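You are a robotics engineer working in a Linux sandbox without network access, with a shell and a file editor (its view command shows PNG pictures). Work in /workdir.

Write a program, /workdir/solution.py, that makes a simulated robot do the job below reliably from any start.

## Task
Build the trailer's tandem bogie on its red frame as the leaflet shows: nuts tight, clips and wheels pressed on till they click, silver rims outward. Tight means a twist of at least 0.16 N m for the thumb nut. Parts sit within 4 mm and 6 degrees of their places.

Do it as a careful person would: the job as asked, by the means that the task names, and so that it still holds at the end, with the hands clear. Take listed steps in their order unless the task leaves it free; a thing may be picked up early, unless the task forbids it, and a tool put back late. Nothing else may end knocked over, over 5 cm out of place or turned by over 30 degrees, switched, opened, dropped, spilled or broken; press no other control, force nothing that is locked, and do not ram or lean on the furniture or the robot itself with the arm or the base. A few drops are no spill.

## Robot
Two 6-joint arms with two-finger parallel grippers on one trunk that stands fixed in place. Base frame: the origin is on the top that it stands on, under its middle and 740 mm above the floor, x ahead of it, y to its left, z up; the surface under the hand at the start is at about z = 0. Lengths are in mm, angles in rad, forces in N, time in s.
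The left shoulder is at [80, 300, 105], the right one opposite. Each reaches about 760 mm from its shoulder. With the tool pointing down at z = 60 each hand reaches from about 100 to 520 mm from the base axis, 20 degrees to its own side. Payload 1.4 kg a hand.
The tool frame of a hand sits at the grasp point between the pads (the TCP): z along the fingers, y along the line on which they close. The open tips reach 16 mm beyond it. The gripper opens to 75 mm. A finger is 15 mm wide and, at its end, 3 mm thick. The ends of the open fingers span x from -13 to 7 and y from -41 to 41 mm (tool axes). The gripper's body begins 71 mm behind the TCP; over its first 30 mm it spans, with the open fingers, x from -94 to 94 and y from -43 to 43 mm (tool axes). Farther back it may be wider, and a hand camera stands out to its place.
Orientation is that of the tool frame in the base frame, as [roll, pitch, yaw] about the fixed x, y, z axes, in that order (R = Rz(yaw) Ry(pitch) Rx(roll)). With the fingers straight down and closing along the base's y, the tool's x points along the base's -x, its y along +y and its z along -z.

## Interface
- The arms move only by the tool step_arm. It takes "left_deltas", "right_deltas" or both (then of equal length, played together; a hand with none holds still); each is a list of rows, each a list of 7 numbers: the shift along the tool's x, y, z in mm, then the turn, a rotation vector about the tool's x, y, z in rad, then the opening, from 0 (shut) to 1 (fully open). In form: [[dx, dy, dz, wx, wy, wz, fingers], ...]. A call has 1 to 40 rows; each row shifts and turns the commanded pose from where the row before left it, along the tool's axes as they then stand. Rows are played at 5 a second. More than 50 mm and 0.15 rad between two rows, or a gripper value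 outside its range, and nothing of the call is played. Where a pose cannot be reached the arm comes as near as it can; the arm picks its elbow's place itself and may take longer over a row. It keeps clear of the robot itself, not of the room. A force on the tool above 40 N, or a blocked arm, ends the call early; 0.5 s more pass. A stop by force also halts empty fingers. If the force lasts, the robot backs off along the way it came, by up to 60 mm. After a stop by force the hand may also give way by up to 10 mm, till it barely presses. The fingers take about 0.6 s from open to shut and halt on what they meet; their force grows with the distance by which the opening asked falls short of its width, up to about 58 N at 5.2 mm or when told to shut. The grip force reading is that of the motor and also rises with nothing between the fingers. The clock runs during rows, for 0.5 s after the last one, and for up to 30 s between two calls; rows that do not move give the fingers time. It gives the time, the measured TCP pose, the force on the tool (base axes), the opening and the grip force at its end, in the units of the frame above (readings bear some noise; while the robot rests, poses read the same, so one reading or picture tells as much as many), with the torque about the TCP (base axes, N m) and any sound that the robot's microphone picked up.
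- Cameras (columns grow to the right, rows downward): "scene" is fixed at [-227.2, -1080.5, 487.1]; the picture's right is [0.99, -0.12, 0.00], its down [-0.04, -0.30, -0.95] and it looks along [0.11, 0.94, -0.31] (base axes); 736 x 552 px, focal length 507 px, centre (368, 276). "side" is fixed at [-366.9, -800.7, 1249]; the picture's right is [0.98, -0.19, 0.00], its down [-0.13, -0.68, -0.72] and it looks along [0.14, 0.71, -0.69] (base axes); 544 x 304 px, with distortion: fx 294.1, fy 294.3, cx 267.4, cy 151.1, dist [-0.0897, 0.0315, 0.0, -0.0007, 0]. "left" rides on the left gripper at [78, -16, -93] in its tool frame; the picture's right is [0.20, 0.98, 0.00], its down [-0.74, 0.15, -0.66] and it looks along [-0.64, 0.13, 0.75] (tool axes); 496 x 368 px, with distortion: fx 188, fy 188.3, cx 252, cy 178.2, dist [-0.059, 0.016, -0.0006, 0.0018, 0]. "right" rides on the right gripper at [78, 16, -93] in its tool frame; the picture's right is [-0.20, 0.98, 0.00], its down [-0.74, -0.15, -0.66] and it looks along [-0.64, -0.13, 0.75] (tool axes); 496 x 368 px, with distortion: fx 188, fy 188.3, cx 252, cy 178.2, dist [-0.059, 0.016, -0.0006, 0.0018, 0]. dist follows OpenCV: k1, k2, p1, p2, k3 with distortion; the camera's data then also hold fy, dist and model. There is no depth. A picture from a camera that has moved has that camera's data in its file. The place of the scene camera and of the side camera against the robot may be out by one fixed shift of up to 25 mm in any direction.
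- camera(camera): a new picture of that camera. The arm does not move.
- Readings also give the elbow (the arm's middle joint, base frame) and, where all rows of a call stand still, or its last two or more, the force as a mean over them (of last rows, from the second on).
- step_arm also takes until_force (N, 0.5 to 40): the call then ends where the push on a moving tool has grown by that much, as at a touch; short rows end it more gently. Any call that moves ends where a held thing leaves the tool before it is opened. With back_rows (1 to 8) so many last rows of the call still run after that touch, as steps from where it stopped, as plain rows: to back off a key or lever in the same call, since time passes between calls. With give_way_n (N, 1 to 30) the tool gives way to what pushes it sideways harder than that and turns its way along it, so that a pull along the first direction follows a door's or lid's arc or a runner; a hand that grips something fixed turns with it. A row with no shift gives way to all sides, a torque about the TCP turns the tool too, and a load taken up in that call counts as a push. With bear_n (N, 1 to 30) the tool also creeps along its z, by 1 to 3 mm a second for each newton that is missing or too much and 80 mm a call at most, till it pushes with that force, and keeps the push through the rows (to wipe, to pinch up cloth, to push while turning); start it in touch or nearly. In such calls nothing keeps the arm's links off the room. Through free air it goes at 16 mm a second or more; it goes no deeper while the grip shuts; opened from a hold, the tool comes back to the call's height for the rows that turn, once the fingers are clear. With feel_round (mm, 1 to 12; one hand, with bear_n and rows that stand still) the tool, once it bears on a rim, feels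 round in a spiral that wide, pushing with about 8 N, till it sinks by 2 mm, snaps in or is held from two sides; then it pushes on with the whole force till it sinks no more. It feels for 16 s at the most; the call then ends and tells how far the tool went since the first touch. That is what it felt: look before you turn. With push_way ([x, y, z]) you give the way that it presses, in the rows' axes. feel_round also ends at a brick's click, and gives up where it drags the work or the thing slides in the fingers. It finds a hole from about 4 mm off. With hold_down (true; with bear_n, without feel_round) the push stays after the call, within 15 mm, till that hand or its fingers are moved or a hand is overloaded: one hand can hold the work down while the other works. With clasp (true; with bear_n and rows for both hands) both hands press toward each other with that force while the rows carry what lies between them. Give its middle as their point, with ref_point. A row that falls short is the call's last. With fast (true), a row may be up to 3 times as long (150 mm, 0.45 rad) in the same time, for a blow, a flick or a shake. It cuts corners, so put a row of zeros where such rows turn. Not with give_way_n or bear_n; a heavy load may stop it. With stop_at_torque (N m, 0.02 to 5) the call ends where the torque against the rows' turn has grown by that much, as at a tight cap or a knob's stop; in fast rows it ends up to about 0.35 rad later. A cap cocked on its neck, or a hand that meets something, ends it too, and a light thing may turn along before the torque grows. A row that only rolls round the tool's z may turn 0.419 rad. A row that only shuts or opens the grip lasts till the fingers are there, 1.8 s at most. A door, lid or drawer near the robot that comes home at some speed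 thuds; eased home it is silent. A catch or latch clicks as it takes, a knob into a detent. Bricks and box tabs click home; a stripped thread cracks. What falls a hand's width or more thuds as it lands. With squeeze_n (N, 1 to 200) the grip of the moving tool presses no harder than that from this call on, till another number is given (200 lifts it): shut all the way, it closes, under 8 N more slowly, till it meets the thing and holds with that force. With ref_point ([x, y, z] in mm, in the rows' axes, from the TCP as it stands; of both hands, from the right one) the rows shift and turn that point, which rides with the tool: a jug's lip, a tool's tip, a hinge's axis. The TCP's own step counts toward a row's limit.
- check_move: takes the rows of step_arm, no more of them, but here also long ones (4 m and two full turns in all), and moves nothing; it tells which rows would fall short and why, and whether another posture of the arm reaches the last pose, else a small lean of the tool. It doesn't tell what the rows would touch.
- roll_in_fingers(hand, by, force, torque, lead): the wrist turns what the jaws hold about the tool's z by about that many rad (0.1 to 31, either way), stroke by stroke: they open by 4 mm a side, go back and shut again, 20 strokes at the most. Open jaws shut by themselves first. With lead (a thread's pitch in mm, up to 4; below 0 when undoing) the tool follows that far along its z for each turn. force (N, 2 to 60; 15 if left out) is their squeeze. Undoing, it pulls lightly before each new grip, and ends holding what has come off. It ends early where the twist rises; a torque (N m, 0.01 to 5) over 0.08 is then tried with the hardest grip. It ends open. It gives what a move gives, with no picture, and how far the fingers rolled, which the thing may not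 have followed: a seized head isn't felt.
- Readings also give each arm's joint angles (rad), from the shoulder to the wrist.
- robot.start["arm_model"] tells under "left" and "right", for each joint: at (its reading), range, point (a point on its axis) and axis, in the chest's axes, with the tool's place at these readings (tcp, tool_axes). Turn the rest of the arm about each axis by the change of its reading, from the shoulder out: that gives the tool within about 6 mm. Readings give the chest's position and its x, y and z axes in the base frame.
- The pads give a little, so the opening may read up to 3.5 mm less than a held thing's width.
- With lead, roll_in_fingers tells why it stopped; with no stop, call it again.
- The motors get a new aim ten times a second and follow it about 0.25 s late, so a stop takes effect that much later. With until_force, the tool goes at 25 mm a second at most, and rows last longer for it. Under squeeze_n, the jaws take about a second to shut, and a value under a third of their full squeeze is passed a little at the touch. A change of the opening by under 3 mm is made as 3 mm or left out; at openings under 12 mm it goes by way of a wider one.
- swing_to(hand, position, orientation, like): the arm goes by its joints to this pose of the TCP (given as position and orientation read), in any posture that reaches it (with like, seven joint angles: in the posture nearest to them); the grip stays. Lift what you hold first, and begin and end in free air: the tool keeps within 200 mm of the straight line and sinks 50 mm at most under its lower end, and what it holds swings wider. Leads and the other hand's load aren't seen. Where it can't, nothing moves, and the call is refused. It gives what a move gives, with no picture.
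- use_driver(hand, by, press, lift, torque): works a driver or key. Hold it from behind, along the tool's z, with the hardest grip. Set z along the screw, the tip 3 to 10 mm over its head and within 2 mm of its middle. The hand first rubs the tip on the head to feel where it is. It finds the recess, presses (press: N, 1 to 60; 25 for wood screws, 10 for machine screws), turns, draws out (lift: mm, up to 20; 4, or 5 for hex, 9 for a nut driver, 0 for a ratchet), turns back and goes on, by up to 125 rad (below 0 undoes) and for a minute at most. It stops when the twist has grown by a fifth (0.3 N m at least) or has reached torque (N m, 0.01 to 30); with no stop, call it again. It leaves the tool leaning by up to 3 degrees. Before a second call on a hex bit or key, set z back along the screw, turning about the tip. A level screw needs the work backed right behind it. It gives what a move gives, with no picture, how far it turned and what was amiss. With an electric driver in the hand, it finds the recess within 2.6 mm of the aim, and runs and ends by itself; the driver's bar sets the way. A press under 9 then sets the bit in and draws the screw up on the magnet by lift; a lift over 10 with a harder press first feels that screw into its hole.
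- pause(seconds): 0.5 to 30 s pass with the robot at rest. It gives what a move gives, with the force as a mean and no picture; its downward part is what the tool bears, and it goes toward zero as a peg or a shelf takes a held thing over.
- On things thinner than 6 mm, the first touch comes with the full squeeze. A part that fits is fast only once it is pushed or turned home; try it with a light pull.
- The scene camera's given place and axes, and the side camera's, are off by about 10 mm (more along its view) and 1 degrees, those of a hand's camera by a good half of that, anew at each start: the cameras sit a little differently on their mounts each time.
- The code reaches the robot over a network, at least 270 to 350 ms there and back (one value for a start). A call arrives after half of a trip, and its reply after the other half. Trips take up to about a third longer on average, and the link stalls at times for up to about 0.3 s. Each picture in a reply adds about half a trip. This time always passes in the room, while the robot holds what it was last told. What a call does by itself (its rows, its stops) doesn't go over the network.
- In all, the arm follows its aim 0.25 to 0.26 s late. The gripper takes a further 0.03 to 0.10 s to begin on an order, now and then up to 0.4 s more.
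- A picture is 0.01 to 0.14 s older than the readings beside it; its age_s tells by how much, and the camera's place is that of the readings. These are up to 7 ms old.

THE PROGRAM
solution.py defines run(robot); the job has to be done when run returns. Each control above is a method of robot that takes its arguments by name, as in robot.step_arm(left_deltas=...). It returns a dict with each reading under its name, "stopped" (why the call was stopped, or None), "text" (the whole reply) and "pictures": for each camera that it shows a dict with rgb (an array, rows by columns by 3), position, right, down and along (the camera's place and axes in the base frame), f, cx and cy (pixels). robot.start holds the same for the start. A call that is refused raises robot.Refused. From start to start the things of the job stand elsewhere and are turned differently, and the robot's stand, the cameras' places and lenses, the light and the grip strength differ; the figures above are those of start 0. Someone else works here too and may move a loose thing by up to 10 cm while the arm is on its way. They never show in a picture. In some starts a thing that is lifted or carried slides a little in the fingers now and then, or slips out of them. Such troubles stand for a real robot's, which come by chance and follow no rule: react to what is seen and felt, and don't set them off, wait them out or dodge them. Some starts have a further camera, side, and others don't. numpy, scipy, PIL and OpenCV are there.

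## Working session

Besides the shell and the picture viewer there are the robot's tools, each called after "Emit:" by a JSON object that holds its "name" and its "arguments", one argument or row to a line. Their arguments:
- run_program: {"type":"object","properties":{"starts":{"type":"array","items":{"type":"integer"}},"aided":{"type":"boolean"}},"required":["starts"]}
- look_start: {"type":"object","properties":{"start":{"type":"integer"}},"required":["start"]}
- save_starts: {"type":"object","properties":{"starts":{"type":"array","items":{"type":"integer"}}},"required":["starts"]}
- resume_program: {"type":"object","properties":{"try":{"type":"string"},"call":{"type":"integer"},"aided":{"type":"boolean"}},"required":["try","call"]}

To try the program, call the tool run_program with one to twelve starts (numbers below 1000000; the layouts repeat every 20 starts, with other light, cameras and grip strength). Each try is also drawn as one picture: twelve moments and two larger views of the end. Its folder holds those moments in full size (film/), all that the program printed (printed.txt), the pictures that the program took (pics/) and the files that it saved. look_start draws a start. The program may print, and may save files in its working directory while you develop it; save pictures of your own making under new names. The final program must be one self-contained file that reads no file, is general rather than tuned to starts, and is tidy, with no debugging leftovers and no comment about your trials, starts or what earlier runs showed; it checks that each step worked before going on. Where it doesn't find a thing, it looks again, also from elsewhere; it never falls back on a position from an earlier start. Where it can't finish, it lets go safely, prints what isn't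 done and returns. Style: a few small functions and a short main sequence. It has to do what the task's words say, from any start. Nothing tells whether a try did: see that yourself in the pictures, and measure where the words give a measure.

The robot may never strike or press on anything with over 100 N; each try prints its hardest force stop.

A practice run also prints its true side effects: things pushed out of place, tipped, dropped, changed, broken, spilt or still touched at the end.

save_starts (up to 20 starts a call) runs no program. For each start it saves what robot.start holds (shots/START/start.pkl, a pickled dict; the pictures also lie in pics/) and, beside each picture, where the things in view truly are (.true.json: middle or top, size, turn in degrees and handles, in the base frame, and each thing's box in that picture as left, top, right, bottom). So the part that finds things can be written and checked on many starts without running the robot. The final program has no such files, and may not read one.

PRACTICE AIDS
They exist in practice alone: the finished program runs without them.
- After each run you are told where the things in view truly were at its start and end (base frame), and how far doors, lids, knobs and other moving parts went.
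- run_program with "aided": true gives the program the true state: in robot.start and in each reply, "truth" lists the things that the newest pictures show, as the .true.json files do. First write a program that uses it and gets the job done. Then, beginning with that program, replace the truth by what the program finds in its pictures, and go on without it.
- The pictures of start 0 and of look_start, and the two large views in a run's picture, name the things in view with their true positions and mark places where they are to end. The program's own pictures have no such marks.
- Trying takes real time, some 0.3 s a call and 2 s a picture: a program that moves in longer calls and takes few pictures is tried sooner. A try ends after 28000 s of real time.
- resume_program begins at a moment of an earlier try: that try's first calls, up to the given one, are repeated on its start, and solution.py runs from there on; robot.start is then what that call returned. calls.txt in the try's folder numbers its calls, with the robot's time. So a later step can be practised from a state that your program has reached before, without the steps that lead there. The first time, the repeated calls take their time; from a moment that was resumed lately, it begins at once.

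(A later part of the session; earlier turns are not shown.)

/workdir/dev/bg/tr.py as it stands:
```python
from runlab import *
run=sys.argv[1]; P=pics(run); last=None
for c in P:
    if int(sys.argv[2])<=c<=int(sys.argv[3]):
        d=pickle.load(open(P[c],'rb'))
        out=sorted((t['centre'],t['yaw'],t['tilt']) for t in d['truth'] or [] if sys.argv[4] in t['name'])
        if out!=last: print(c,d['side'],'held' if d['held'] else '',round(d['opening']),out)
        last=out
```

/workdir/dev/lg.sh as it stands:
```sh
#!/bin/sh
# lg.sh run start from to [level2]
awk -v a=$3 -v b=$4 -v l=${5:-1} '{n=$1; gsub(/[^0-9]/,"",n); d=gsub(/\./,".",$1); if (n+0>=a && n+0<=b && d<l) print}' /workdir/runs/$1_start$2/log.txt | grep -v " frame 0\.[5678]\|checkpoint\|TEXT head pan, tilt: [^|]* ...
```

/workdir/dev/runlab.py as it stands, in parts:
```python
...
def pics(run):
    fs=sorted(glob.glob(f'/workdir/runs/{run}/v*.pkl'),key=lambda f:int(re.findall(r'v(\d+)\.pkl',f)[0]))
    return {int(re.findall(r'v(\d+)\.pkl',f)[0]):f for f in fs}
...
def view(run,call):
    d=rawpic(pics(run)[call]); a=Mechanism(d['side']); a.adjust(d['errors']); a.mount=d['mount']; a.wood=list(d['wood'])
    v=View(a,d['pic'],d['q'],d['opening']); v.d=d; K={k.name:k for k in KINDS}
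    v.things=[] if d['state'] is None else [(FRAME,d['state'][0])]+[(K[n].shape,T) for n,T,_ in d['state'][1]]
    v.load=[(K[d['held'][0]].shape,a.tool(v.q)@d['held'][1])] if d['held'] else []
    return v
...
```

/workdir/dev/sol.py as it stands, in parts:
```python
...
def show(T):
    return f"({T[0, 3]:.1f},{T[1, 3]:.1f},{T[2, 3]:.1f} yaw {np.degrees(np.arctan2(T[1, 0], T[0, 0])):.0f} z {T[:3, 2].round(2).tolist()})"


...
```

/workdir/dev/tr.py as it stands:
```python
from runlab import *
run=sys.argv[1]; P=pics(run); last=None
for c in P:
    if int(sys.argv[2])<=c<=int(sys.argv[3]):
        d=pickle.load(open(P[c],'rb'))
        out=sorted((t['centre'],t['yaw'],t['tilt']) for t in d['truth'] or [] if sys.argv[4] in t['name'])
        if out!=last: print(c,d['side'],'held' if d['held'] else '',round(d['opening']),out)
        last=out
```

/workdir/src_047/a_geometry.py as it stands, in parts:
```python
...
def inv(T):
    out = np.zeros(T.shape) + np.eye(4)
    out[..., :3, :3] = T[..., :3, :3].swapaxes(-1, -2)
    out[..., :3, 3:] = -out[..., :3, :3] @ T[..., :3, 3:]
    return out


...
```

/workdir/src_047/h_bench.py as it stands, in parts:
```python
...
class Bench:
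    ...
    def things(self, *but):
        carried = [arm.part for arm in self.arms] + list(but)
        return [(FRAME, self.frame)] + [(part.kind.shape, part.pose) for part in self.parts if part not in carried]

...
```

```bash
cd /workdir/dev; cat debug.py | head -80; cat runlab.py | head -60
```

```text
import resource, os, pickle, time, json, traceback
np.set_printoptions(precision=1, suppress=True, linewidth=200)
LEVEL = 1
CALLS = [0]
LOGFILE = [None]
PICS = [0]
CONFIG = json.load(open("/workdir/dev/config.json"))


def log(*a, level=1):
    a = [np.round(x, 2).tolist() if isinstance(x, (list, float)) and x and not isinstance(x, list) else x for x in a]
    if LOGFILE[0] is not None:
        print(f"[{CALLS[0]}]" + "." * (level - 1), *a, file=LOGFILE[0], flush=True)
    elif level <= LEVEL:
        print(*a)


def show(T):
    return f"({T[0, 3]:.1f},{T[1, 3]:.1f},{T[2, 3]:.1f} yaw {np.degrees(np.arctan2(T[1, 0], T[0, 0])):.0f} z {T[:3, 2].round(2).tolist()})"


def keep_picture(arm, reply):
    pic = dict(reply["pictures"][arm.side]); pic["rgb"] = cv2.imencode(".png", np.ascontiguousarray(pic["rgb"]))[1]
    b = BENCH[0]
    state = None if b is None else (b.frame, [(p.kind.name, p.pose, p.seat) for p in b.parts if p is not arm.part])
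    pickle.dump(dict(call=CALLS[0], side=arm.side, pic=pic, q=arm.q, opening=arm.opening, errors=arm.errors, mount=arm.mount, wood=arm.wood[-30:],
                     held=(arm.part.kind.name, arm.held) if arm.part else None, state=state, truth=reply.get("truth")), open(f"v{CALLS[0]}.pkl", "wb"))


class Counting:
    def __init__(self, robot):
        self.robot, self.start, self.Refused = robot, robot.start, robot.Refused

    def __getattr__(self, name):
        def call(**kw):
            CALLS[0] += 1
            r = getattr(self.robot, name)(**kw)
            ex = [l for l in r["text"].split("\n") if l.strip() and not l.startswith(("left_", "right_", "t:", "chest", "head pan", "stops so far")) and "joints allow" not in l]
            if ex and name != "camera" or r.get("heard"): log("TEXT", " | ".join(ex)[:220])
            CLOCK[0] = r.get("t", CLOCK[0])
            return r
        return call


BENCH = [None]
CLOCK = [0]
TROUBLES = [0]


def troubled():
    TROUBLES[0] += 1
    if TROUBLES[0] > CONFIG.get("troubles", 1e9): raise KeyboardInterrupt


class Saver(pickle.Pickler):
    def persistent_id(self, o):
        if isinstance(o, Counting): return "robot"
        if isinstance(o, Kind): return "K" + o.name
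        if isinstance(o, Shape): return "S" + next(k.name for k in KINDS if k.shape is o)
        if isinstance(o, type) and o in (Bench, Arm, Part, Grip): return "C" + o.__name__
        if isinstance(o, Grip): return ("G", float(o.width), bool(o.mounts), float(o.slant))


def load_state(f, robot):
    class Loader(pickle.Unpickler):
        def persistent_load(self, i):
            if i == "robot": return robot
            if i[0] == "G": return Grip(*i[1:])
            if i[0] == "C": return globals()[i[1:]]
            k = next(k for k in KINDS if k.name == i[1:])
            return k if i[0] == "K" else k.shape
    return Loader(open(f, "rb")).load()


def checkpoint(bench, kind):
    BENCH[0] = bench
    log("checkpoint", kind.name, f"cpu {time.process_time():.0f} t {CLOCK[0]:.0f} at {time.strftime('%H:%M')} rss {resource.getrusage(0).ru_maxrss // 1024}")
    Saver(open(f"s{CALLS[0]}.pkl", "wb")).dump(bench)
from lab import *
import os,re
def pics(run):
    fs=sorted(glob.glob(f'/workdir/runs/{run}/v*.pkl'),key=lambda f:int(re.findall(r'v(\d+)\.pkl',f)[0]))
    return {int(re.findall(r'v(\d+)\.pkl',f)[0]):f for f in fs}
def rawpic(f):
    d=pickle.load(open(f,'rb')); d['pic']['rgb']=cv2.imdecode(d['pic']['rgb'],1); return d
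def view(run,call):
    d=rawpic(pics(run)[call]); a=Mechanism(d['side']); a.adjust(d['errors']); a.mount=d['mount']; a.wood=list(d['wood'])
    v=View(a,d['pic'],d['q'],d['opening']); v.d=d; K={k.name:k for k in KINDS}
    v.things=[] if d['state'] is None else [(FRAME,d['state'][0])]+[(K[n].shape,T) for n,T,_ in d['state'][1]]
    v.load=[(K[d['held'][0]].shape,a.tool(v.q)@d['held'][1])] if d['held'] else []
    return v
def view2(run,c):
    v=view(run,c); f=f'/workdir/runs/{run}/cal2.pkl'
    if os.path.exists(f):
        old=v.pose; e,m=pickle.load(open(f,'rb'))[0][v.arm.side=='right']; v.arm.adjust(e); v.arm.mount=m; v.develop()
        v.things=[(s,v.pose@inv(old)@T) for s,T in v.things]
    return v
def rsurvey(run):
    D=[rawpic(f) for f in list(pics(run).values())[:2*len(SURVEY)]]; arms={s:Mechanism(s) for s in('left','right')}; A=list(arms.values())
    V=[View(arms[d['side']],d['pic'],d['q'],d['opening']) for d in D]; f=f'/workdir/runs/{run}/cal.pkl'
    if not os.path.exists(f):
        F=calibrate(A,V); pickle.dump(([(a.errors,a.mount) for a in A],F),open(f,'wb'))
    cal,F=pickle.load(open(f,'rb'))
    for a,(e,m) in zip(A,cal): a.adjust(e); a.mount=m
    for v in V: v.develop()
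    truth=[]
    for d in D:
        for t in d['truth'] or []:
            if not any(t['name']==u['name'] and length(np.array(t['centre'])-u['centre'])<3 for u in truth): truth.append(t)
    return A,V,F,truth
if __name__=='__main__':
    run=[r for r in sorted(os.listdir('/workdir/runs')) if r.startswith(sys.argv[1])][0]; ims=[]; P=pics(run)
    for a in sys.argv[2:]:
        c=min(P,key=lambda k:abs(k-int(a.split(':')[0]))); v=view(run,c)
        im=draw(v,[] if ':n' in a else v.things+v.load,sc=2 if ':z' in a else 1,roi=(272,204,272,190) if ':z' in a else None,gam=.7)
        cv2.putText(im,str(c),(5,15),0,.5,(0,255,255)); ims.append(im)
    sheet(ims,2 if len(ims)<5 else 3)
```

```bash
cd /workdir/dev; W=200 ./lg.sh 047 59 670 760 | grep -v " route\|choose\|cheapest"; python tr.py 047_start59 600 920 axle | cut -c1-200; python tr.py 047_start59 600 920 spring | cut -c1-200;  python tr.py 047_start59 600 920 frame | cut -c1-200
```

```text
[674] TEXT stopped in row 16 (right hand): the torque grew by the amount asked
[675] resync [-0.4 0.5 -0.2] 24.47
[675] stroke False True 106 24.0 22.6 [0.06, -0.02, 0.0] [0.1, -1.4, 0.0] [2.2 3. 0.4]
[681] TEXT stopped in row 9 (right hand): the torque grew by the amount asked
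[682] resync [0.1 -0.1 0.1] 13.8
[682] stroke True True 18 23.5 22.1 [-0.18, 0.04, 0.0] [0.2, 1.0, -0.3] [-0.8 1.7 0. ]
[686] SEATED thumb nut 1 (0.76, [-0.0, -0.0, -0.0]) (0.35, [-0.0, 0.0, 6.0])
[690] inspect axle right (361.6,-196.4,16.9 yaw 123 z [0.84, 0.54, 0.0]) 0.72 [0.5 0.1 1.4]
[692] hover axle 0.6 [0.2 -0.6 0. ] [-0. -0.3 -0.2] (362.5,-195.8,28.9 yaw -147 z [0.0, 0.0, -1.0])
[698] gripped -0.6 9.4 [-0.5 0. -0.6]
[704] load 0.48 [-0.7 -0.7 -1.1] [0.1 0.9 0.1] 9.4
[714] led in axle 1 0 10.9 [-0.1 0.2 10.9] [-1.7, -1.1, 4.8] (323.8,-80.4,67.5 yaw -89 z [0.0, 0.03, -1.0])
[727] led in axle 1 2.2 11.1 [-0.4 0.1 11.1] [-0.5, 0.5, 6.9] (323.8,-80.4,67.5 yaw -89 z [0.0, 0.03, -1.0])
[739] led in axle 1 -2.2 11.3 [0.2 1.1 11.3] [-0.6, -0.3, 5.7] (323.8,-80.4,67.5 yaw -89 z [0.0, 0.03, -1.0])
[746] load 0.54 [-0.4 -0.3 0.8] [0.1 -0.2 -0.2] 9.4
[752] led in axle 1 0 10.4 [-0.2 0.1 10.4] [-3.3, -2.4, 2.4] (323.8,-80.2,68.4 yaw -90 z [0.0, 0.02, -1.0])
643 right  39 [([133.0, -176.0, 16.0], 117.0, 0), ([354.0, -195.0, 16.0], 33.0, 0), ([391.0, 90.0, 7.0], -89.0, 0), ([440.0, 35.0, 7.0], -28.0, 0), ([571.0, 140.0, 7.0], -106.0, 0)]
704 right held 9 [([133.0, -176.0, 16.0], 117.0, 0), ([319.0, -76.0, 77.0], 92.0, 0), ([391.0, 90.0, 7.0], -89.0, 0), ([440.0, 35.0, 7.0], -28.0, 0), ([571.0, 140.0, 7.0], -106.0, 0)]
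746 right held 9 [([133.0, -176.0, 16.0], 117.0, 0), ([318.0, -78.0, 77.0], 92.0, 1), ([391.0, 90.0, 7.0], -89.0, 0), ([440.0, 35.0, 7.0], -28.0, 0), ([571.0, 140.0, 7.0], -106.0, 0)]
813 right held 9 [([133.0, -176.0, 16.0], 117.0, 0), ([317.0, -77.0, 77.0], 92.0, 1), ([391.0, 90.0, 7.0], -89.0, 0), ([440.0, 35.0, 7.0], -28.0, 0), ([571.0, 140.0, 7.0], -106.0, 0)]
916 right held 9 [([133.0, -176.0, 16.0], 117.0, 0), ([162.0, 10.0, 39.0], 111.0, 1), ([391.0, 90.0, 7.0], -89.0, 0), ([440.0, 35.0, 7.0], -28.0, 0), ([571.0, 140.0, 7.0], -106.0, 0)]
643 right  39 [([370.0, -111.0, 51.0], -89.0, 0), ([370.0, -43.0, 51.0], -89.0, 0)]
643 right  39 [([370.0, -77.0, 35.0], -89.0, 0)]
```

```bash
cd /workdir/dev; W=200 ./lg.sh 047 59 699 740 4 | grep -v " route\|choose\|cheapest"; grep " frame " ../runs/047_start59/log.txt | awk -F'[][]' '$2>600 && $2<1000' | cut -c1-100; python runlab.py 047_start59 704:z 746:z 813:z 960:z
```

```text
[699]... play right [0.31, 0.48, 0.48, 0.38, 0.33, 0.34] [nan, -0.13, 1.13, 0.76, nan, nan] [-1. 1. -1. 1. 1. -1.]
[700]... play right [0.31, 0.48, 0.48, 0.38, 0.33, 0.34] [nan, nan, nan, nan, nan, nan] [1. 1. 1. -1. -1. 1.]
[700]. arrived 2
[701]... play right [0.31, 0.48, 0.46, 0.38, 0.33, 0.34] [nan, nan, 0.14, nan, nan, nan] [-1. -1. 1. 1. 1. -1.]
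[702]... play right [0.31, 0.48, 0.46, 0.38, 0.33, 0.34] [nan, nan, nan, nan, nan, nan] [-1. 1. -1. 1. 1. -1.]
[703]... play right [0.31, 0.48, 0.47, 0.38, 0.33, 0.34] [nan, nan, 0.58, nan, nan, nan] [-1. -1. -1. 1. 1. 1.]
[703]. settle 3 [0.6 0.3 0.1] [-0.2 -0.2 -0.1]
[704] load 0.48 [-0.7 -0.7 -1.1] [0.1 0.9 0.1] 9.4
[705]... play right [0.31, 0.55, 0.46, 0.35, 0.32, 0.35] [nan, 1.35, 0.36, 0.09, 0.27, 0.52] [-1. -1. 1. -1. -1. -1.]
[706]... play right [0.31, 0.61, 0.46, 0.35, 0.32, 0.35] [nan, 1.25, nan, nan, nan, nan] [-1. -1. 1. 1. -1. -1.]
[707]... play right [0.31, 0.61, 0.46, 0.35, 0.32, 0.35] [nan, nan, nan, nan, nan, nan] [1. 1. 1. -1. 1. 1.]
[707]. settle 3 [0.7 -0. 0.2] [0. -0.1 -0.3]
[708]... play right [0.31, 0.61, 0.46, 0.35, 0.32, 0.35] [nan, nan, nan, nan, nan, nan] [1. 1. 1. -1. -1. -1.]
[708].. creep 19.1 [0.2 0.3 0. ] [0.0, 1.1, 1.0]
[709]... play right [0.31, 0.61, 0.44, 0.33, 0.32, 0.35] [nan, nan, 0.26, 0.11, nan, nan] [1. 1. 1. -1. 1. -1.]
[709].. creep 14.8 [-0.5 0.3 0. ] [2.9, 1.3, 1.4]
[710]... play right [0.31, 0.61, 0.44, 0.33, 0.32, 0.35] [nan, nan, nan, 0.34, nan, nan] [-1. 1. 1. -1. -1. -1.]
[710].. creep 11.9 [0. 1. 0.] [-0.1, 0.6, 0.8]
[711]... play right [0.31, 0.61, 0.44, 0.33, 0.32, 0.35] [nan, nan, nan, nan, nan, nan] [-1. -1. 1. -1. 1. 1.]
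[711].. creep 11.7 [-0.1 0.8 0. ] [3.2, 3.7, 4.6]
[712]... play right [0.31, 0.61, 0.51, 0.33, 0.32, 0.35] [nan, nan, 1.28, nan, nan, nan] [-1. -1. 1. -1. 1. -1.]
[712].. creep 11.1 [0. 0.3 0. ] [0.3, 0.5, 4.9]
[713]... play right [0.31, 0.61, 0.51, 0.33, 0.32, 0.35] [nan, nan, nan, nan, nan, nan] [1. 1. 1. -1. 1. -1.]
[713].. creep 10.8 [-0.2 0.3 0. ] [-1.2, -1.1, 4.5]
[714]... play right [0.31, 0.61, 0.51, 0.33, 0.32, 0.35] [nan, nan, nan, nan, nan, nan] [1. 1. -1. -1. 1. -1.]
[714].. creep 10.9 [-0.1 0.2 0. ] [-1.7, -1.1, 4.8]
[714] led in axle 1 0 10.9 [-0.1 0.2 10.9] [-1.7, -1.1, 4.8] (323.8,-80.4,67.5 yaw -89 z [0.0, 0.03, -1.0])
[716]... play right [0.31, 0.59, 0.53, 0.33, 0.32, 0.35] [nan, 0.33, 0.79, 0.34, nan, nan] [-1. 1. -1. 1. 1. -1.]
[716].. creep 4.7 [-1.4 -0.8 -0. ] [-2.8, -2.4, -3.2]
[717]... play right [0.31, 0.59, 0.54, 0.33, 0.32, 0.35] [nan, nan, 0.66, nan, nan, nan] [-1. -1. -1. 1. -1. -1.]
[717].. creep 1.9 [-0.2 0.8 -0. ] [-2.5, -2.3, -2.4]
[718]... play right [0.31, 0.59, 0.54, 0.33, 0.32, 0.35] [nan, nan, nan, nan, nan, nan] [-1. -1. -1. 1. 1. 1.]
[718].. creep 0.8 [0.1 0.3 -0. ] [2.3, 2.4, -2.4]
[719]... play right [0.31, 0.59, 0.54, 0.33, 0.32, 0.35] [nan, nan, nan, nan, nan, nan] [1. -1. -1. 1. 1. 1.]
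[719].. creep 0.9 [-0.2 -0.3 -0. ] [1.3, 2.4, -1.7]
[720]... play right [0.31, 0.59, 0.54, 0.33, 0.32, 0.35] [nan, nan, nan, nan, nan, nan] [1. -1. -1. -1. 1. -1.]
[720].. creep 0.9 [-0. -0.4 -0. ] [-1.3, 0.3, -2.2]
[721]... play right [0.31, 0.59, 0.54, 0.33, 0.32, 0.35] [nan, nan, nan, nan, nan, nan] [1. -1. 1. -1. -1. -1.]
[721].. creep 0.1 [0.8 0.9 -0. ] [-0.4, -0.9, -2.0]
[722]... play right [0.31, 0.59, 0.54, 0.33, 0.32, 0.35] [nan, nan, nan, nan, nan, nan] [1. 1. -1. 1. -1. 1.]
[722]. settle 1 [-0.3 -0.3 -0.4] [0.2 -0.1 -0.1]
[723]... play right [0.31, 0.59, 0.54, 0.33, 0.32, 0.35] [nan, nan, nan, nan, nan, nan] [1. 1. 1. -1. 1. -1.]
[723].. creep 13.6 [-0.2 0.3 0. ] [-0.5, -1.9, -0.5]
[724]... play right [0.31, 0.59, 0.54, 0.33, 0.32, 0.35] [nan, nan, nan, nan, nan, nan] [-1. 1. 1. -1. 1. -1.]
[724].. creep 11.4 [-0.4 0.3 0. ] [2.4, 1.3, 4.7]
[725]... play right [0.31, 0.59, 0.54, 0.33, 0.32, 0.35] [nan, nan, nan, nan, nan, nan] [-1. -1. 1. -1. 1. -1.]
[725].. creep 11.4 [-0.4 0.3 0. ] [1.3, 1.1, 5.6]
[726]... play right [0.31, 0.59, 0.54, 0.33, 0.32, 0.35] [nan, nan, nan, nan, nan, nan] [-1. 1. 1. -1. -1. -1.]
[726].. creep 11.2 [-0.4 0. 0. ] [-3.3, -1.8, 4.3]
[727]... play right [0.31, 0.59, 0.54, 0.33, 0.32, 0.35] [nan, nan, nan, nan, nan, nan] [-1. 1. 1. -1. 1. -1.]
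[727].. creep 11.1 [-0.4 0.1 0. ] [-0.5, 0.5, 6.9]
[727] led in axle 1 2.2 11.1 [-0.4 0.1 11.1] [-0.5, 0.5, 6.9] (323.8,-80.4,67.5 yaw -89 z [0.0, 0.03, -1.0])
[729]... play right [0.31, 0.59, 0.54, 0.34, 0.32, 0.35] [nan, nan, nan, 0.46, nan, nan] [-1. 1. -1. 1. -1. -1.]
[729].. creep 5.2 [-1.1 -0.9 -0. ] [-4.4, -2.7, -3.4]
[730]... play right [0.31, 0.59, 0.55, 0.34, 0.32, 0.35] [nan, nan, 0.67, nan, nan, nan] [-1. -1. -1. 1. 1. 1.]
[730].. creep 1.8 [0. 0.3 -0. ] [-2.8, -2.8, -2.2]
[731]... play right [0.31, 0.59, 0.55, 0.34, 0.32, 0.35] [nan, nan, nan, nan, nan, nan] [-1. -1. -1. 1. -1. -1.]
[731].. creep 0.4 [0.1 0.5 -0. ] [-2.6, -2.6, -4.0]
[732]... play right [0.31, 0.61, 0.51, 0.32, 0.32, 0.35] [nan, 0.94, 0.02, -0.34, nan, nan] [-1. -1. 1. -1. 1. -1.]
[733]... play right [0.31, 0.61, 0.51, 0.32, 0.32, 0.35] [nan, nan, nan, nan, nan, nan] [-1. -1. -1. 1. 1. -1.]
[734]... play right [0.31, 0.61, 0.51, 0.32, 0.32, 0.35] [nan, nan, nan, nan, nan, nan] [-1. -1. -1. 1. -1. 1.]
[734]. settle 3 [-0.2 -0.1 -0.2] [0.1 0.1 0. ]
[735]... play right [0.31, 0.61, 0.48, 0.29, 0.32, 0.35] [nan, nan, 0.13, -0.18, nan, nan] [1. 1. 1. -1. 1. 1.]
[735].. creep 13.8 [0.4 -0.2 0. ] [2.2, 2.1, 0.3]
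[736]... play right [0.31, 0.61, 0.48, 0.27, 0.32, 0.35] [nan, nan, nan, -0.01, nan, nan] [1. 1. 1. -1. -1. -1.]
[736].. creep 11.8 [0.4 1. 0. ] [1.1, 1.3, 3.6]
[737]... play right [0.31, 0.61, 0.48, 0.27, 0.32, 0.35] [nan, nan, nan, nan, nan, nan] [-1. 1. 1. -1. 1. 1.]
[737].. creep 11.6 [0.3 1.2 0. ] [1.8, 1.5, 3.4]
[738]... play right [0.31, 0.61, 0.48, 0.27, 0.32, 0.35] [nan, nan, nan, nan, nan, nan] [-1. 1. 1. -1. 1. -1.]
[738].. creep 11.6 [0.4 1. 0. ] [1.6, 0.8, 5.9]
[739]... play right [0.31, 0.61, 0.48, 0.27, 0.32, 0.35] [nan, nan, nan, nan, nan, nan] [-1. 1. 1. -1. 1. 1.]
[739].. creep 11.3 [0.2 1.1 0. ] [-0.6, -0.3, 5.7]
[739] led in axle 1 -2.2 11.3 [0.2 1.1 11.3] [-0.6, -0.3, 5.7] (323.8,-80.4,67.5 yaw -89 z [0.0, 0.03, -1.0])
[643] frame 0.79 [-0.2 -0.1  0.4] [ 0.5 -0.1  0. ]
[686] frame 0.77 [-0.3 -0.3  0.3] [ 0.4 -0.   0. ]
[704] frame 0.77 [ 0.7 -0.2  0.6] [ 0.4 -0.3  0.2]
[746] frame 0.76 [0.4 0.4 0.7] [ 0.5 -0.3 -0. ]
[813] frame 0.76 [ 0.2 -0.3  0.3] [ 0.5 -0.2 -0. ]
[954] frame 0.79 [0.3 1.3 0.5] [ 0.7 -0.  -0.1]
[971] frame 0.8 [-0.6  0.1  0.7] [ 0.6 -0.1  0.1]
```

View /workdir/dev/v.png

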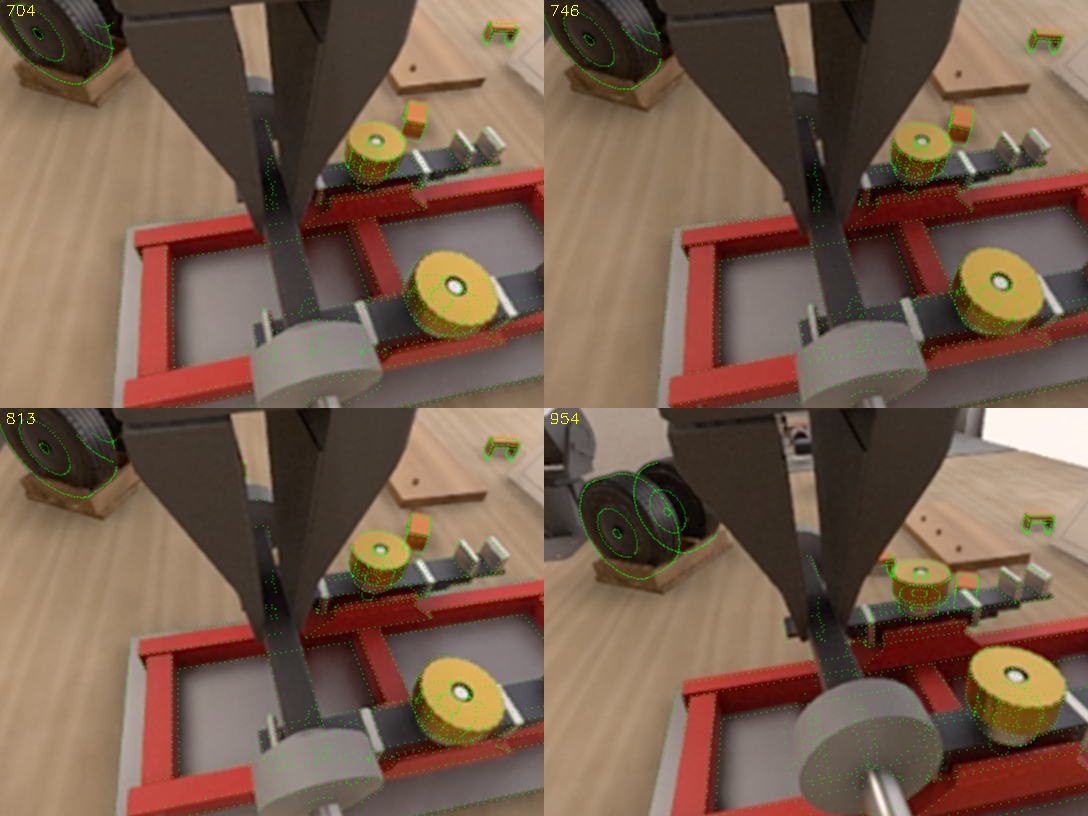

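```bash
cd /workdir/dev; cat > /tmp/t.py <<'E'
from runlab import *
for run,cs in (('047_start59',(704,746,813,954,1020,1075,1165,1325)),('047_start77',(655,775,830,900,1055)),('046_start53',(945,)),('047_start69',(635,))):
    P=pics(run)
    for c in cs:
        c=min(P,key=lambda k:abs(k-c)); d=pickle.load(open(P[c],'rb'))
        v=view(run,c)
        if not v.load: print(run,c,'no load'); continue
        T=v.load[0][1]; F=v.things[0][1]; R=inv(F)@T
        ax=[t for t in d['truth'] if 'axle' in t['name'] and t['centre'][2]>60]
        print(run,c,'rel',R[:3,3].round(1),'yaw',round(np.degrees(np.arctan2(R[1,2],R[0,2])),1),'tilt',round(np.degrees(R[2,2]),1),'roll',np.degrees(np.arctan2(R[2,0],R[2,1])).round(1),'frame',show(F),[(t['centre'],t['yaw'],t['tilt']) for t in ax])
print(ax)
print([t for t in d['truth'] if 'spring' in t['name']])
E
PYTHONPATH=.:$PYTHONPATH python /tmp/t.py | cut -c1-420
```

```text
047_start59 704 rel [ 0.3 51.8 78.1] yaw -0.1 tilt -0.2 roll -0.2 frame (376.5,-78.8,-0.0 yaw 90 z [0.0, 0.0, 1.0]) [([319.0, -76.0, 77.0], 92.0, 0)]
047_start59 746 rel [ 0.1 52.5 79.5] yaw 0.1 tilt 0.5 roll -0.4 frame (377.1,-78.9,-0.0 yaw 91 z [0.0, 0.0, 1.0]) [([318.0, -78.0, 77.0], 92.0, 1)]
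047_start59 813 rel [ 0.9 53.2 78.4] yaw 0.1 tilt 0.5 roll -0.4 frame (377.3,-78.6,-0.0 yaw 91 z [0.0, 0.0, 1.0]) [([317.0, -77.0, 77.0], 92.0, 1)]
047_start59 954 rel [ 0.2 52.6 77.3] yaw -179.8 tilt 0.0 roll -0.0 frame (377.4,-78.8,-0.0 yaw 91 z [0.0, 0.0, 1.0]) [([318.0, -78.0, 76.0], 92.0, 1)]
047_start59 1023 rel [ -0.  -51.5  78.5] yaw 0.1 tilt -0.1 roll 0.1 frame (377.2,-77.8,-0.0 yaw 91 z [0.0, 0.0, 1.0]) [([421.0, -76.0, 78.0], 92.0, 89)]
047_start59 1074 rel [  0.4 -52.7  78.1] yaw 0.2 tilt 0.0 roll -0.2 frame (377.2,-77.8,-0.0 yaw 91 z [0.0, 0.0, 1.0]) [([422.0, -78.0, 73.0], 92.0, 90)]
047_start59 1166 rel [  0.5 -52.6  76.2] yaw 0.0 tilt 0.1 roll 0.0 frame (377.4,-78.1,-0.0 yaw 91 z [0.0, 0.0, 1.0]) [([422.0, -78.0, 73.0], 92.0, 90)]
047_start59 1321 rel [ -0.5 -51.8  79.2] yaw -0.0 tilt 0.5 roll 0.0 frame (377.0,-78.2,-0.0 yaw 91 z [0.0, 0.0, 1.0]) [([422.0, -72.0, 75.0], -88.0, 91)]
047_start77 655 rel [-0.1 52.8 79.3] yaw 179.9 tilt -0.3 roll 0.3 frame (386.9,-45.6,-0.0 yaw 92 z [0.0, 0.0, 1.0]) [([334.0, -30.0, 78.0], -85.0, 1)]
047_start77 768 rel [ -0.4 -51.9  77.8] yaw -0.0 tilt -0.0 roll 0.2 frame (386.9,-46.8,-0.0 yaw 92 z [0.0, 0.0, 1.0]) [([438.0, -23.0, 77.0], 95.0, 0)]
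047_start77 828 rel [  0.4 -53.   76.8] yaw -0.0 tilt -0.3 roll 0.2 frame (387.1,-45.8,-0.0 yaw 92 z [0.0, 0.0, 1.0]) [([439.0, -20.0, 76.0], 95.0, 1)]
047_start77 910 rel [ -0.3 -53.1  79.1] yaw -0.0 tilt 0.0 roll -0.2 frame (387.2,-45.4,-0.0 yaw 92 z [0.0, 0.0, 1.0]) [([440.0, -20.0, 79.0], 95.0, 0)]
047_start77 1057 rel [ -0.1 -53.5  77.4] yaw 0.1 tilt -0.2 roll -0.1 frame (387.2,-45.5,-0.0 yaw 92 z [0.0, 0.0, 1.0]) [([441.0, -18.0, 77.0], 95.0, 2)]
046_start53 947 rel [ 0.5 52.4 77.9] yaw -180.0 tilt 0.1 roll -0.1 frame (299.6,-87.3,-0.0 yaw 91 z [-0.0, 0.0, 1.0]) [([250.0, -76.0, 78.0], 93.0, 0)]
047_start69 634 rel [  0.3 -51.7  77.6] yaw -179.8 tilt -0.2 roll 0.0 frame (253.4,-121.6,-0.0 yaw 80 z [0.0, -0.0, 1.0]) [([307.0, -126.0, 74.0], 81.0, 0)]
[{'name': 'axle', 'centre': [307.0, -126.0, 74.0], 'size': [120.0, 32.0, 32.0], 'yaw': 81.0, 'tilt': 0, 'foot_top_z': [57.0, 90.0]}]
[{'name': 'leaf spring', 'centre': [260.0, -87.0, 51.0], 'size': [14.0, 128.0, 22.0], 'yaw': -100.0, 'tilt': 0, 'foot_top_z': [40.0, 62.0]}, {'name': 'leaf spring', 'centre': [248.0, -154.0, 51.0], 'size': [14.0, 128.0, 22.0], 'yaw': -100.0, 'tilt': 0, 'foot_top_z': [40.0, 62.0]}]
```

```bash
cd /workdir; cat src/e_finding.py; cat dev/ed.py
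```

```text
# ---------------------------------------------------------------- finding the parts

SURE = .5


class Part:
    def __init__(self, kind, pose, quality=1):
        self.kind, self.pose, self.quality = kind, pose, quality
        self.seat = self.bound = None
        self.seen_by, self.silver, self.tries, self.fast, self.checked = [], 0, 0, False, False


def bottom(shape, T):
    return apply(T, shape.corners)[..., 2].min(-1)


def upright(kind, T):
    """For a round part that doesn't lie flat, the same pose with its y axis as steep as it gets."""
    return T @ turn(Z, np.arctan2(-T[2, 0], T[2, 1])) if kind.round and abs(T[2, 2]) < .9 else T


def levelled(kind, T):
    """The nearest pose in which the part stands square on the table."""
    T = upright(kind, T)
    k = abs(T[2, :3]).argmax()
    axis = np.cross(T[:3, k] * np.sign(T[2, k]), Z)
    T = nudge(T, np.r_[0, 0, 0, unit(axis) * np.arcsin(length(axis))])
    return shift(-bottom(kind.shape, T) * Z) @ T


def turned_to(kind, T, way):
    """For a part whose two faces have the same shape but not the same use, the pose with its z more along a way."""
    return T @ FLIP if kind in (NUT, WHEEL) and T[:3, 2] @ way < 0 else T


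def views_of(point, views, screens, most):
    """The nearest views that show a point."""
    seeing = [view for view in views if view.clear.ravel()[view.cells(apply(inv(view.pose), [point]))[0]]
              and not any(shape.hides(place(inv(T) @ view.pose), apply(inv(T), [point]))[0] for shape, T in screens)]
    far = np.array([length(place(view.pose) - point) for view in seeing])
    return [seeing[k] for k in np.argsort(far)[:most] if far[k] < 2 * far.min()]


def plausibility(kind, T):
    """Less than 1 for a part that leans, lies in an unusual way, or at the table's borders, where dark things abound."""
    usual = (1 if abs(upright(kind, T)[2, :3]).max() > .9999 else .94) * (1 if kind.round or T[2, 2] > .7 else .97)
    inland = 1 - .3 * ramp(max(-440 - T[1, 3], T[1, 3] - 560, 120 - T[0, 3]), 0, 50)
    return usual * inland * ramp(bottom(kind.shape, T), -12, -4)


def presence(shape, T, views, screens, doubt, expected=None):
    """Fits a pose that is nearly known; returns it with how well edges and paints agree."""
    T, share, _ = refine([(shape, view) for view in views], T, doubt, expected, (4, 3, 2, 2), screens)
    return T, share ** .6 * max(likeness(shape, T[None], views)[0] / len(views), 0) ** .4


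def fit_pose(kind, T, views, screens, leaning):
    """Fits a loose part's pose from near T, square on its support or free to lean."""
    level = levelled(kind, T)
    T = upright(kind, T) if leaning else shift(place(T) - place(level)) @ level
    T, quality = presence(kind.shape, T, views, screens, doubts((9, 9, 2), (6, 6, 20) if leaning else (.01, .01, 20)), level)
    return Part(kind, upright(kind, T), quality * plausibility(kind, T))


def polish(part, views, screens):
    """Fits a part again from poses round its own, lest the fit rest on wrong edges."""
    for size in (3, 1.5):
        starts = nudge(part.pose, RNG.standard_normal((8, 6)) * doubts((size, size, size / 2), (0, 0, size)))
        part = surest([part, *(fit_pose(part.kind, T, views, screens, False) for T in starts)])
    return part


def agreement(part, views, screens):
    """How well a pose agrees with the views if each of them may be out by a little."""
    shape, total = part.kind.shape, 0
    for view in views:
        T = climb(shape, part.pose, [view], doubts(.8, (.1, .1, 1)), 4, 48)
        share = refine([(shape, view)], T, doubts(1, (.1, .1, 2)), None, (3, 2, 2), screens)[1]
        total += share ** .4 * max(likeness(shape, T[None], [view])[0], 0) ** .6
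    return total / len(views) * plausibility(part.kind, part.pose)


def study(part, views, screens):
    """The best fit of a part in close views: first of its place, then of the way that it lies there."""
    kind, radius = part.kind, part.kind.shape.radius
    part = surest(examine(kind, place(part.pose), views, screens, 6 + radius / 8, [part.pose]))
    rivals = [part, *examine(kind, place(part.pose), views, screens, radius / 6)]
    rivals += [polish(rival, views, screens) for rival in rivals[:len(kind.rests) + 1]]
    way = max(rivals, key=lambda rival: agreement(rival, views, screens)).pose
    return surest(rival for rival in rivals if abs(abs(rival.pose[2, 2]) - abs(way[2, 2])) < .01
                  and (kind.round or rival.pose[:3, 2] @ way[:3, 2] > .99))


def surest(parts):
    return max(parts, key=lambda part: part.quality)


def best_guess(kind, rests, point, spread, views, lean=0):
    """The pose near a point or on the table under it, resting in a given way, in which the paints fit best; and how well."""
    count = 200 if kind.shape.radius < 20 and not lean else 600
    poses = turn(Y, RNG.uniform(-lean, lean, count)) @ np.array(rests)[RNG.integers(len(rests), size=count)]
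    x, y, z = (point + RNG.uniform(-spread, spread, (count, 3)) * [1, 1, .5]).T
    floor = -bottom(kind.shape, poses)
    z = np.where(np.arange(count) % 2, z.clip(floor - 4), floor + RNG.choice([0, 0, 8], count))
    poses = lying(x, y, RNG.uniform(0, 2 * np.pi, count), z) @ poses
    T = poses[likeness(kind.shape, poses, views[:4]).argmax()]
    step = np.clip(spread / 3, 1.2, 8)
    T = climb(kind.shape, T, views, doubts((step, step, min(step, 3)), (10 * lean, 10 * lean, 10)), 7, 64)
    return T, likeness(kind.shape, T[None], views)[0] / len(views)


def examine(kind, point, views, screens, spread, guesses=()):
    """Fits of a part that lies in any pose near a point; first those in which it rests square."""
    guesses = [*guesses, *(best_guess(kind, [rest], point, spread, views)[0] for rest in kind.rests)]
    square = [fit_pose(kind, T, views, screens, False) for T in guesses]
    guesses = [part.pose for part in square] + [best_guess(kind, kind.rests, point, spread, views, 1)[0] for _ in range(2)]
    guesses = [climb(kind.shape, T, views, doubts(2 + kind.shape.radius / 25, (16, 16, 5)), 9, 96) for T in guesses]
    return square + [fit_pose(kind, T, views, screens, True) for T in guesses]


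SEARCHED = np.stack(np.meshgrid(np.arange(50., 700, 4), np.arange(-560., 640, 4), [0], indexing="ij"), -1)[:, :, 0]


def hot_spots(kind, views, floor, free, most):
    """Where, in the free cells of a floor of some height, the views agree on a patch of the part's paint."""
    points = (SEARCHED + (place(levelled(kind, kind.rests[0])) + (floor + 3) * Z)).astype(np.float32)
    total, weight = 0, 1e-6
    for view in views:
        seen = apply(inv(view.pose).astype(np.float32), points)
        cells = view.cells(seen)
        w = view.clear.ravel()[cells] / (seen ** 2).sum(-1)
        total, weight = total + w * (view.maps[kind.paint].ravel()[cells] + 100.) / 200, weight + w
    blur, share = np.ptp(kind.shape.corners, axis=0).min() / 12 + .5, total / weight * free
    evidence = cv2.GaussianBlur(share, (0, 0), blur) - cv2.GaussianBlur(share, (0, 0), 4 * blur)
    reach = int(kind.shape.radius / 8) * 2 + 3
    peaks = (evidence == cv2.dilate(evidence, np.ones((reach, reach)))) & (evidence > .04)
    return list(points[peaks][np.argsort(-evidence[peaks])][:most].astype(float))


def find_parts(kind, views, others, most, perches=()):
    """The parts of a kind that the views show on the table or on some perches, the surest first.

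    Others and perches are the (shape, pose) of known things."""
    screens, tops = [(shape, T) for shape, T in others if shape.radius > 40], widened(stamp(perches), 25)
    bare = above(widened(stamp([(shape, T) for shape, T in others if shape is not FRAME]), 4), SEARCHED) == 0
    spots, rough, found = hot_spots(kind, views, 0, bare, 30), [], []
    for floor in (30, 52) if perches else ():
        spots += hot_spots(kind, views, floor, above(tops, SEARCHED) < 0, 8)
    for point in spots:
        seeing = views_of(point, views, screens, 6)
        for _ in range(3 if len(seeing) > 1 else 0):
            T, fit = best_guess(kind, kind.rests, point, kind.shape.radius * .55, seeing)
            rough.append(Part(kind, T, fit * plausibility(kind, T)))
    for k, part in enumerate(distinct(rough, others, .17)[:24]):
        seeing = views_of(place(part.pose), views, screens, 8)
        if seeing and (k < most + 5 or len(distinct(found, others, SURE)) < most):
            found.append(surest(examine(kind, place(part.pose), seeing, screens, kind.shape.radius / 5)))
    resting = [part for part in found if above(tops, apply(part.pose, kind.shape.corners)).min() < 30]
    return distinct(resting, others, .33)[:most]


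def distinct(parts, others, least):
    """Those parts of some quality that lie neither in a known thing nor in a surer part."""
    kept = []
    for part in sorted(parts, key=lambda part: -part.quality):
        shape, taken = part.kind.shape, others + [(other.kind.shape, other.pose) for other in kept]
        if part.quality > least and not any(overlap(shape, part.pose, *other) for other in taken):
            kept.append(part)
    return kept


def overlap(shape, T, other, pose):
    """Whether a good part of one body lies within another."""
    if length(place(T) - place(pose)) < min(shape.radius, other.radius) / 2:
        return True
    return (other.depth(apply(inv(pose) @ T, shape.skin(400)[0])) > -1.5).mean() > .2


HUB, TYRE = lathe((9, 13), (13, 13), (17, 13), sides=16), lathe((27, 13), (31, 13))


def shine(T, view, screens):
    """A picture's evidence that the hub on a wheel's +z side is the silver one, by how it stands out from the tyre."""
    facing, tones = unit(place(inv(T) @ view.pose))[2], []
    for points in apply(T, HUB), apply(T, TYRE):
        cells = view.cells(apply(inv(view.pose), points))
        seen = view.clear.ravel()[cells] & (points[:, 2] > min(T[2, 3] - 24, 24))
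        for shape, pose in screens:
            seen &= ~shape.hides(place(inv(pose) @ view.pose), apply(inv(pose), points), -3)
        if seen.sum() < 25:
            return 0
        tones.append(np.log(view.rgb.reshape(-1, 3)[cells[seen]].mean(1) + 6))
    contrast = np.percentile(tones[0], 80) - np.median(tones[1])
    return ramp(facing, .25, .55) * np.clip(contrast - min(.1 + 1.05 * facing, .8), -.4, .4)


def turn_silver_up(part, views, screens):
    """Turns a wheel's pose so that its z points out of the silver rim, by these views and, less so, by earlier ones."""
    evidence = sum(shine(part.pose, view, screens) - shine(part.pose @ FLIP, view, screens) for view in views)
    log("shine", round(evidence, 2), round(part.silver, 2), show(part.pose))  #D
    evidence += min(part.silver, 1) * .6
    part.pose, part.silver = part.pose if evidence >= 0 else part.pose @ FLIP, abs(evidence)
import re,glob
def path(f): return glob.glob(f'/workdir/src/{f[0]}_*.py')[0]
def sub(f,a,b):
    f=path(f); s=open(f).read(); assert s.count(a)==1,(f,s.count(a),a); open(f,'w').write(s.replace(a,b))
def func(f,name,new):
    f=path(f); s=open(f).read(); m=re.search(rf'^( *)def {name}\(',s,re.M); assert m,name
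    e=re.search(rf'\n\n(?: {{0,{len(m[1])}}}\S|\n)|\n*\Z',s[m.end():])
    open(f,'w').write(s[:m.start()]+new.rstrip('\n')+s[m.end()+e.start():])
```

```bash
cd /workdir/dev; W=170 ./lg.sh 047 71 1400 2400 | grep -v " route\|choose\|cheapest\|TEXT\|resync\|load\|hover\|press \|pinched 25\|pinched 45\|pinched 35" | head -120
```

```text
[1405] gripped 1.1 13.2 [1.6 0. 0.4]
[1405] drop inf 22.8 (260.0,10.0,7.5 yaw 60 z [0.0, 0.0, 1.0]) 0.0
[1431] inspect clip right (260.3,9.4,7.5 yaw -120 z [-0.0, 0.0, 1.0]) 0.7 [-0.7 0.1 0. ]
[1440] gripped 0.5 23.2 [0.5 0. 0.4]
[1453] led in clip 0 0 0.6 [0. 0.5 0.6] [2.9, -0.9, 4.0] (473.2,-98.1,73.1 yaw -117 z [0.16, 0.34, -0.93])
[1471] pressed [-0.6 0.1 2. ] snap
[1473] SEATED clip 0 (0.81, [1.0, -0.0, -0.0]) (0.43, [-1.0, -1.0, 5.0])
[1480] inspect wheel left (252.5,209.5,49.5 yaw 179 z [0.02, 1.0, -0.0]) 0.65 [-0.5 3.6 -0.5]
[1480] shine 0.28 1.21 (252.5,209.5,49.5 yaw 179 z [0.02, 1.0, -0.0])
[1491] gripped 0.2 25.6 [-0.3 0. -0.3]
[1493] TROUBLE stopped in row 8 (left hand): the held thing left the tool
[1503] shine 0.0 0 (512.2,-414.1,45.1 yaw 115 z [0.91, 0.41, 0.05])
[1503] searched wheel [('(203.4,-219.2,50.0 yaw 166 z [-0.24, -0.97, -0.0])', np.float64(0.69)), ('(217.1,-163.5,50.0 yaw 166 z [-0.24, -0.97, -0.0])', np.float64(0.69)),
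[1509] inspect wheel right (203.8,-220.2,50.8 yaw 167 z [-0.23, -0.97, -0.0]) 0.6 [0.3 -1. 0.8]
[1509] shine 0.22 1.0 (203.8,-220.2,50.8 yaw 167 z [-0.23, -0.97, -0.0])
[1519] gripped 0.3 25.6 [0. 0. 0.3]
[1523] TROUBLE the hand is held up
[1544] led in wheel 0 0 34.7 [-13. -29.2 1.1] [-13.0, 0.9, 24.8] (438.5,-120.0,87.4 yaw 153 z [0.56, -0.29, -0.78])
[1568] led in wheel 0 2.2 26.1 [-13.4 -19.5 -17.4] [-2.5, -1.1, 15.1] (438.5,-120.0,87.4 yaw 153 z [0.56, -0.29, -0.78])
[1585] led in wheel 0 -2.2 23.1 [-9.8 -18. -0.7] [0.7, 0.9, 1.7] (438.5,-120.0,87.4 yaw 153 z [0.56, -0.29, -0.78])
[1620] led in wheel 0 0 2.8 [-0.7 0.2 -2.4] [4.4, 4.1, 0.2] (438.3,-119.3,89.0 yaw 153 z [0.57, -0.3, -0.77])
[1639] SEATED wheel 0 (0.76, [0.0, -0.0, -1.0]) (0.39, [-3.0, -6.0, -0.0])
[1646] inspect wheel left (253.6,154.4,43.7 yaw 1 z [0.02, -1.0, -0.0]) 0.57 [2.9 5.8 -6.3]
[1646] shine -0.39 4.4 (253.6,154.4,43.7 yaw 1 z [-0.02, 1.0, 0.0])
[1651] shine -0.4 0.21 (253.6,154.4,43.7 yaw 1 z [-0.02, 1.0, 0.0])
[1662] gripped -0.7 25.6 [0.5 0. -0.3]
[1694] led in wheel 3 0 20.9 [9.1 18.8 0.2] [-2.1, 3.9, -2.9] (427.0,49.5,98.0 yaw 153 z [0.28, -0.18, -0.94])
[1709] led in wheel 3 2.2 21.3 [8.6 19.5 -0.1] [-0.3, 2.9, -2.0] (427.0,49.5,98.0 yaw 153 z [0.28, -0.18, -0.94])
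[1722] led in wheel 3 -2.2 21.2 [9.4 18.9 0.3] [-1.1, 3.7, -1.4] (427.0,49.5,98.0 yaw 153 z [0.28, -0.18, -0.94])
[1747] led in wheel 3 0 21.5 [8.9 19.6 -0.5] [0.5, 2.1, -0.3] (426.8,50.3,100.1 yaw 153 z [0.27, -0.2, -0.94])
[1762] led in wheel 3 4.4 21.4 [9.2 19.3 -1. ] [-2.5, 4.6, -0.4] (426.8,50.3,100.1 yaw 153 z [0.27, -0.2, -0.94])
[1778] led in wheel 3 -4.4 21.3 [9.5 19.1 -0.1] [6.2, -1.1, 1.9] (426.8,50.3,100.1 yaw 153 z [0.27, -0.2, -0.94])
[1794] led in wheel 3 2j 21.5 [9.2 19.5 -1.2] [4.4, 1.1, 1.4] (426.8,50.3,100.1 yaw 153 z [0.27, -0.2, -0.94])
[1809] led in wheel 3 (-0-2j) 21.8 [9.3 19.7 -0.2] [-0.3, 3.8, -2.2] (426.8,50.3,100.1 yaw 153 z [0.27, -0.2, -0.94])
[1836] led in wheel 3 0 21.5 [9.5 19.3 -0.6] [-0.7, 3.6, -1.8] (426.2,50.4,99.7 yaw 153 z [0.27, -0.21, -0.94])
[1852] led in wheel 3 (3+2j) 21.8 [9.2 19.8 -0. ] [-0.1, 3.3, -1.6] (426.2,50.4,99.7 yaw 153 z [0.27, -0.21, -0.94])
[1869] led in wheel 3 (3-2j) 21.4 [8.1 19.9 -0.9] [1.4, 2.6, -0.4] (426.2,50.4,99.7 yaw 153 z [0.27, -0.21, -0.94])
[1884] led in wheel 3 (-3+2j) 22.1 [9.7 19.8 -0.8] [2.8, 0.9, -0.5] (426.2,50.4,99.7 yaw 153 z [0.27, -0.21, -0.94])
[1900] led in wheel 3 (-3-2j) 21.5 [9. 19.5 -0.6] [0.1, 3.7, -1.3] (426.2,50.4,99.7 yaw 153 z [0.27, -0.21, -0.94])
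[1914] led in wheel 3 6.6 22.4 [8.7 20.6 -0.6] [-0.9, 3.2, -0.6] (426.2,50.4,99.7 yaw 153 z [0.27, -0.21, -0.94])
[1937] led in wheel 3 -6.6 0.3 [-0.7 0.7 -0.7] [-2.7, 3.5, -2.2] (426.2,50.4,99.7 yaw 153 z [0.27, -0.21, -0.94])
[1960] pinched 200 54.0 
[1961] pinched 200 54.0 
[1962] TROUBLE the wheel isn't fast
[1965] SEATED wheel 3 (0.43, [-0.0, 0.0, -0.0]) (0.54, [2.0, 3.0, -2.0]) (0.34, [3.0, 5.0, -2.0]) (0.27, [5.0, 11.0, -0.0])
[1986] pinched 200 54.0 
[1987] pinched 200 54.0 
[1988] TROUBLE the wheel isn't fast
[1992] SEATED wheel 3 (0.37, [0.0, -0.0, -1.0]) (0.56, [2.0, 3.0, -2.0]) (0.35, [3.0, 5.0, -1.0]) (0.28, [5.0, 11.0, -1.0])
[2014] pinched 200 54.0 
[2015] pinched 200 54.0 
[2016] TROUBLE the wheel isn't fast
[2019] SEATED wheel 3 (0.4, [0.0, 0.0, -1.0]) (0.51, [2.0, 3.0, -2.0]) (0.33, [3.0, 5.0, -1.0]) (0.26, [6.0, 11.0, -1.0])
[2039] pinched 200 54.0 
[2040] pinched 200 54.0 
[2041] TROUBLE the wheel isn't fast
[2044] SEATED wheel 3 (0.34, [0.0, -0.0, -1.0]) (0.34, [3.0, 5.0, -1.0])
[2050] inspect wheel right (521.9,-458.1,40.6 yaw 94 z [0.93, 0.07, 0.35]) 0.38 [9.7 -44. -4.6]
[2050] TROUBLE the wheel isn't where it was
[2061] shine 0.31 0 (523.1,-456.0,40.8 yaw -82 z [0.94, 0.13, 0.31])
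[2061] searched wheel [('(217.1,-163.5,50.0 yaw 166 z [-0.24, -0.97, -0.0])', np.float64(0.69)), ('(523.1,-456.0,40.8 yaw -82 z [0.94, 0.13, 0.31])', np.float64(0.33))]
[2066] inspect wheel right (523.0,-455.8,40.8 yaw -82 z [0.94, 0.12, 0.31]) 0.36 [-0.2 0.1 -0. ]
[2066] TROUBLE the wheel isn't where it was
[2073] inspect wheel right (217.1,-164.3,50.8 yaw 167 z [-0.22, -0.98, -0.01]) 0.68 [0. -0.9 0.8]
[2073] shine 0.42 3.48 (217.1,-164.3,50.8 yaw 167 z [-0.22, -0.98, -0.01])
[2083] gripped 0.5 25.6 [-0.2 0. 0.5]
[2114] led in wheel 1 0 -0.4 [0.2 0.4 -0.3] [-4.0, -3.2, -1.7] (357.2,-77.9,92.8 yaw 153 z [0.15, -0.08, -0.99])
[2134] SEATED wheel 1 (0.67, [-0.0, -0.0, 0.0]) (0.39, [-3.0, -6.0, 0.0])
[2186] shine -3.6 0 (253.2,212.8,48.0 yaw -2 z [-0.03, -1.0, 0.0])
[2186] searched wheel [('(253.2,212.8,48.0 yaw -2 z [0.03, 1.0, -0.0])', np.float64(0.65))]
[2193] inspect wheel left (253.7,212.9,47.6 yaw -2 z [0.04, 1.0, -0.0]) 0.55 [0.6 0.1 -0.5]
[2193] shine 0.32 3.6 (253.7,212.9,47.6 yaw -2 z [0.04, 1.0, -0.0])
[2203] gripped -0.5 25.6 [-0.8 0. -0.4]
[2232] led in wheel 2 0 -0.2 [-0.4 -0.8 0.5] [-2.1, 0.9, -1.3] (509.3,6.9,91.1 yaw 155 z [0.44, -0.24, -0.86])
[2234] TROUBLE no room for the hand
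[2237] frame 0.25 [-0.3 0.5 0.6] [0.1 -0. 0.2]
[2245] sought [np.float64(0.53), np.float64(0.53), np.float64(0.46), np.float64(0.49)] [-0.5 -0.8 0.8] [-0.4 -0. -0. ]
[2245] TROUBLE the frame may have moved
```

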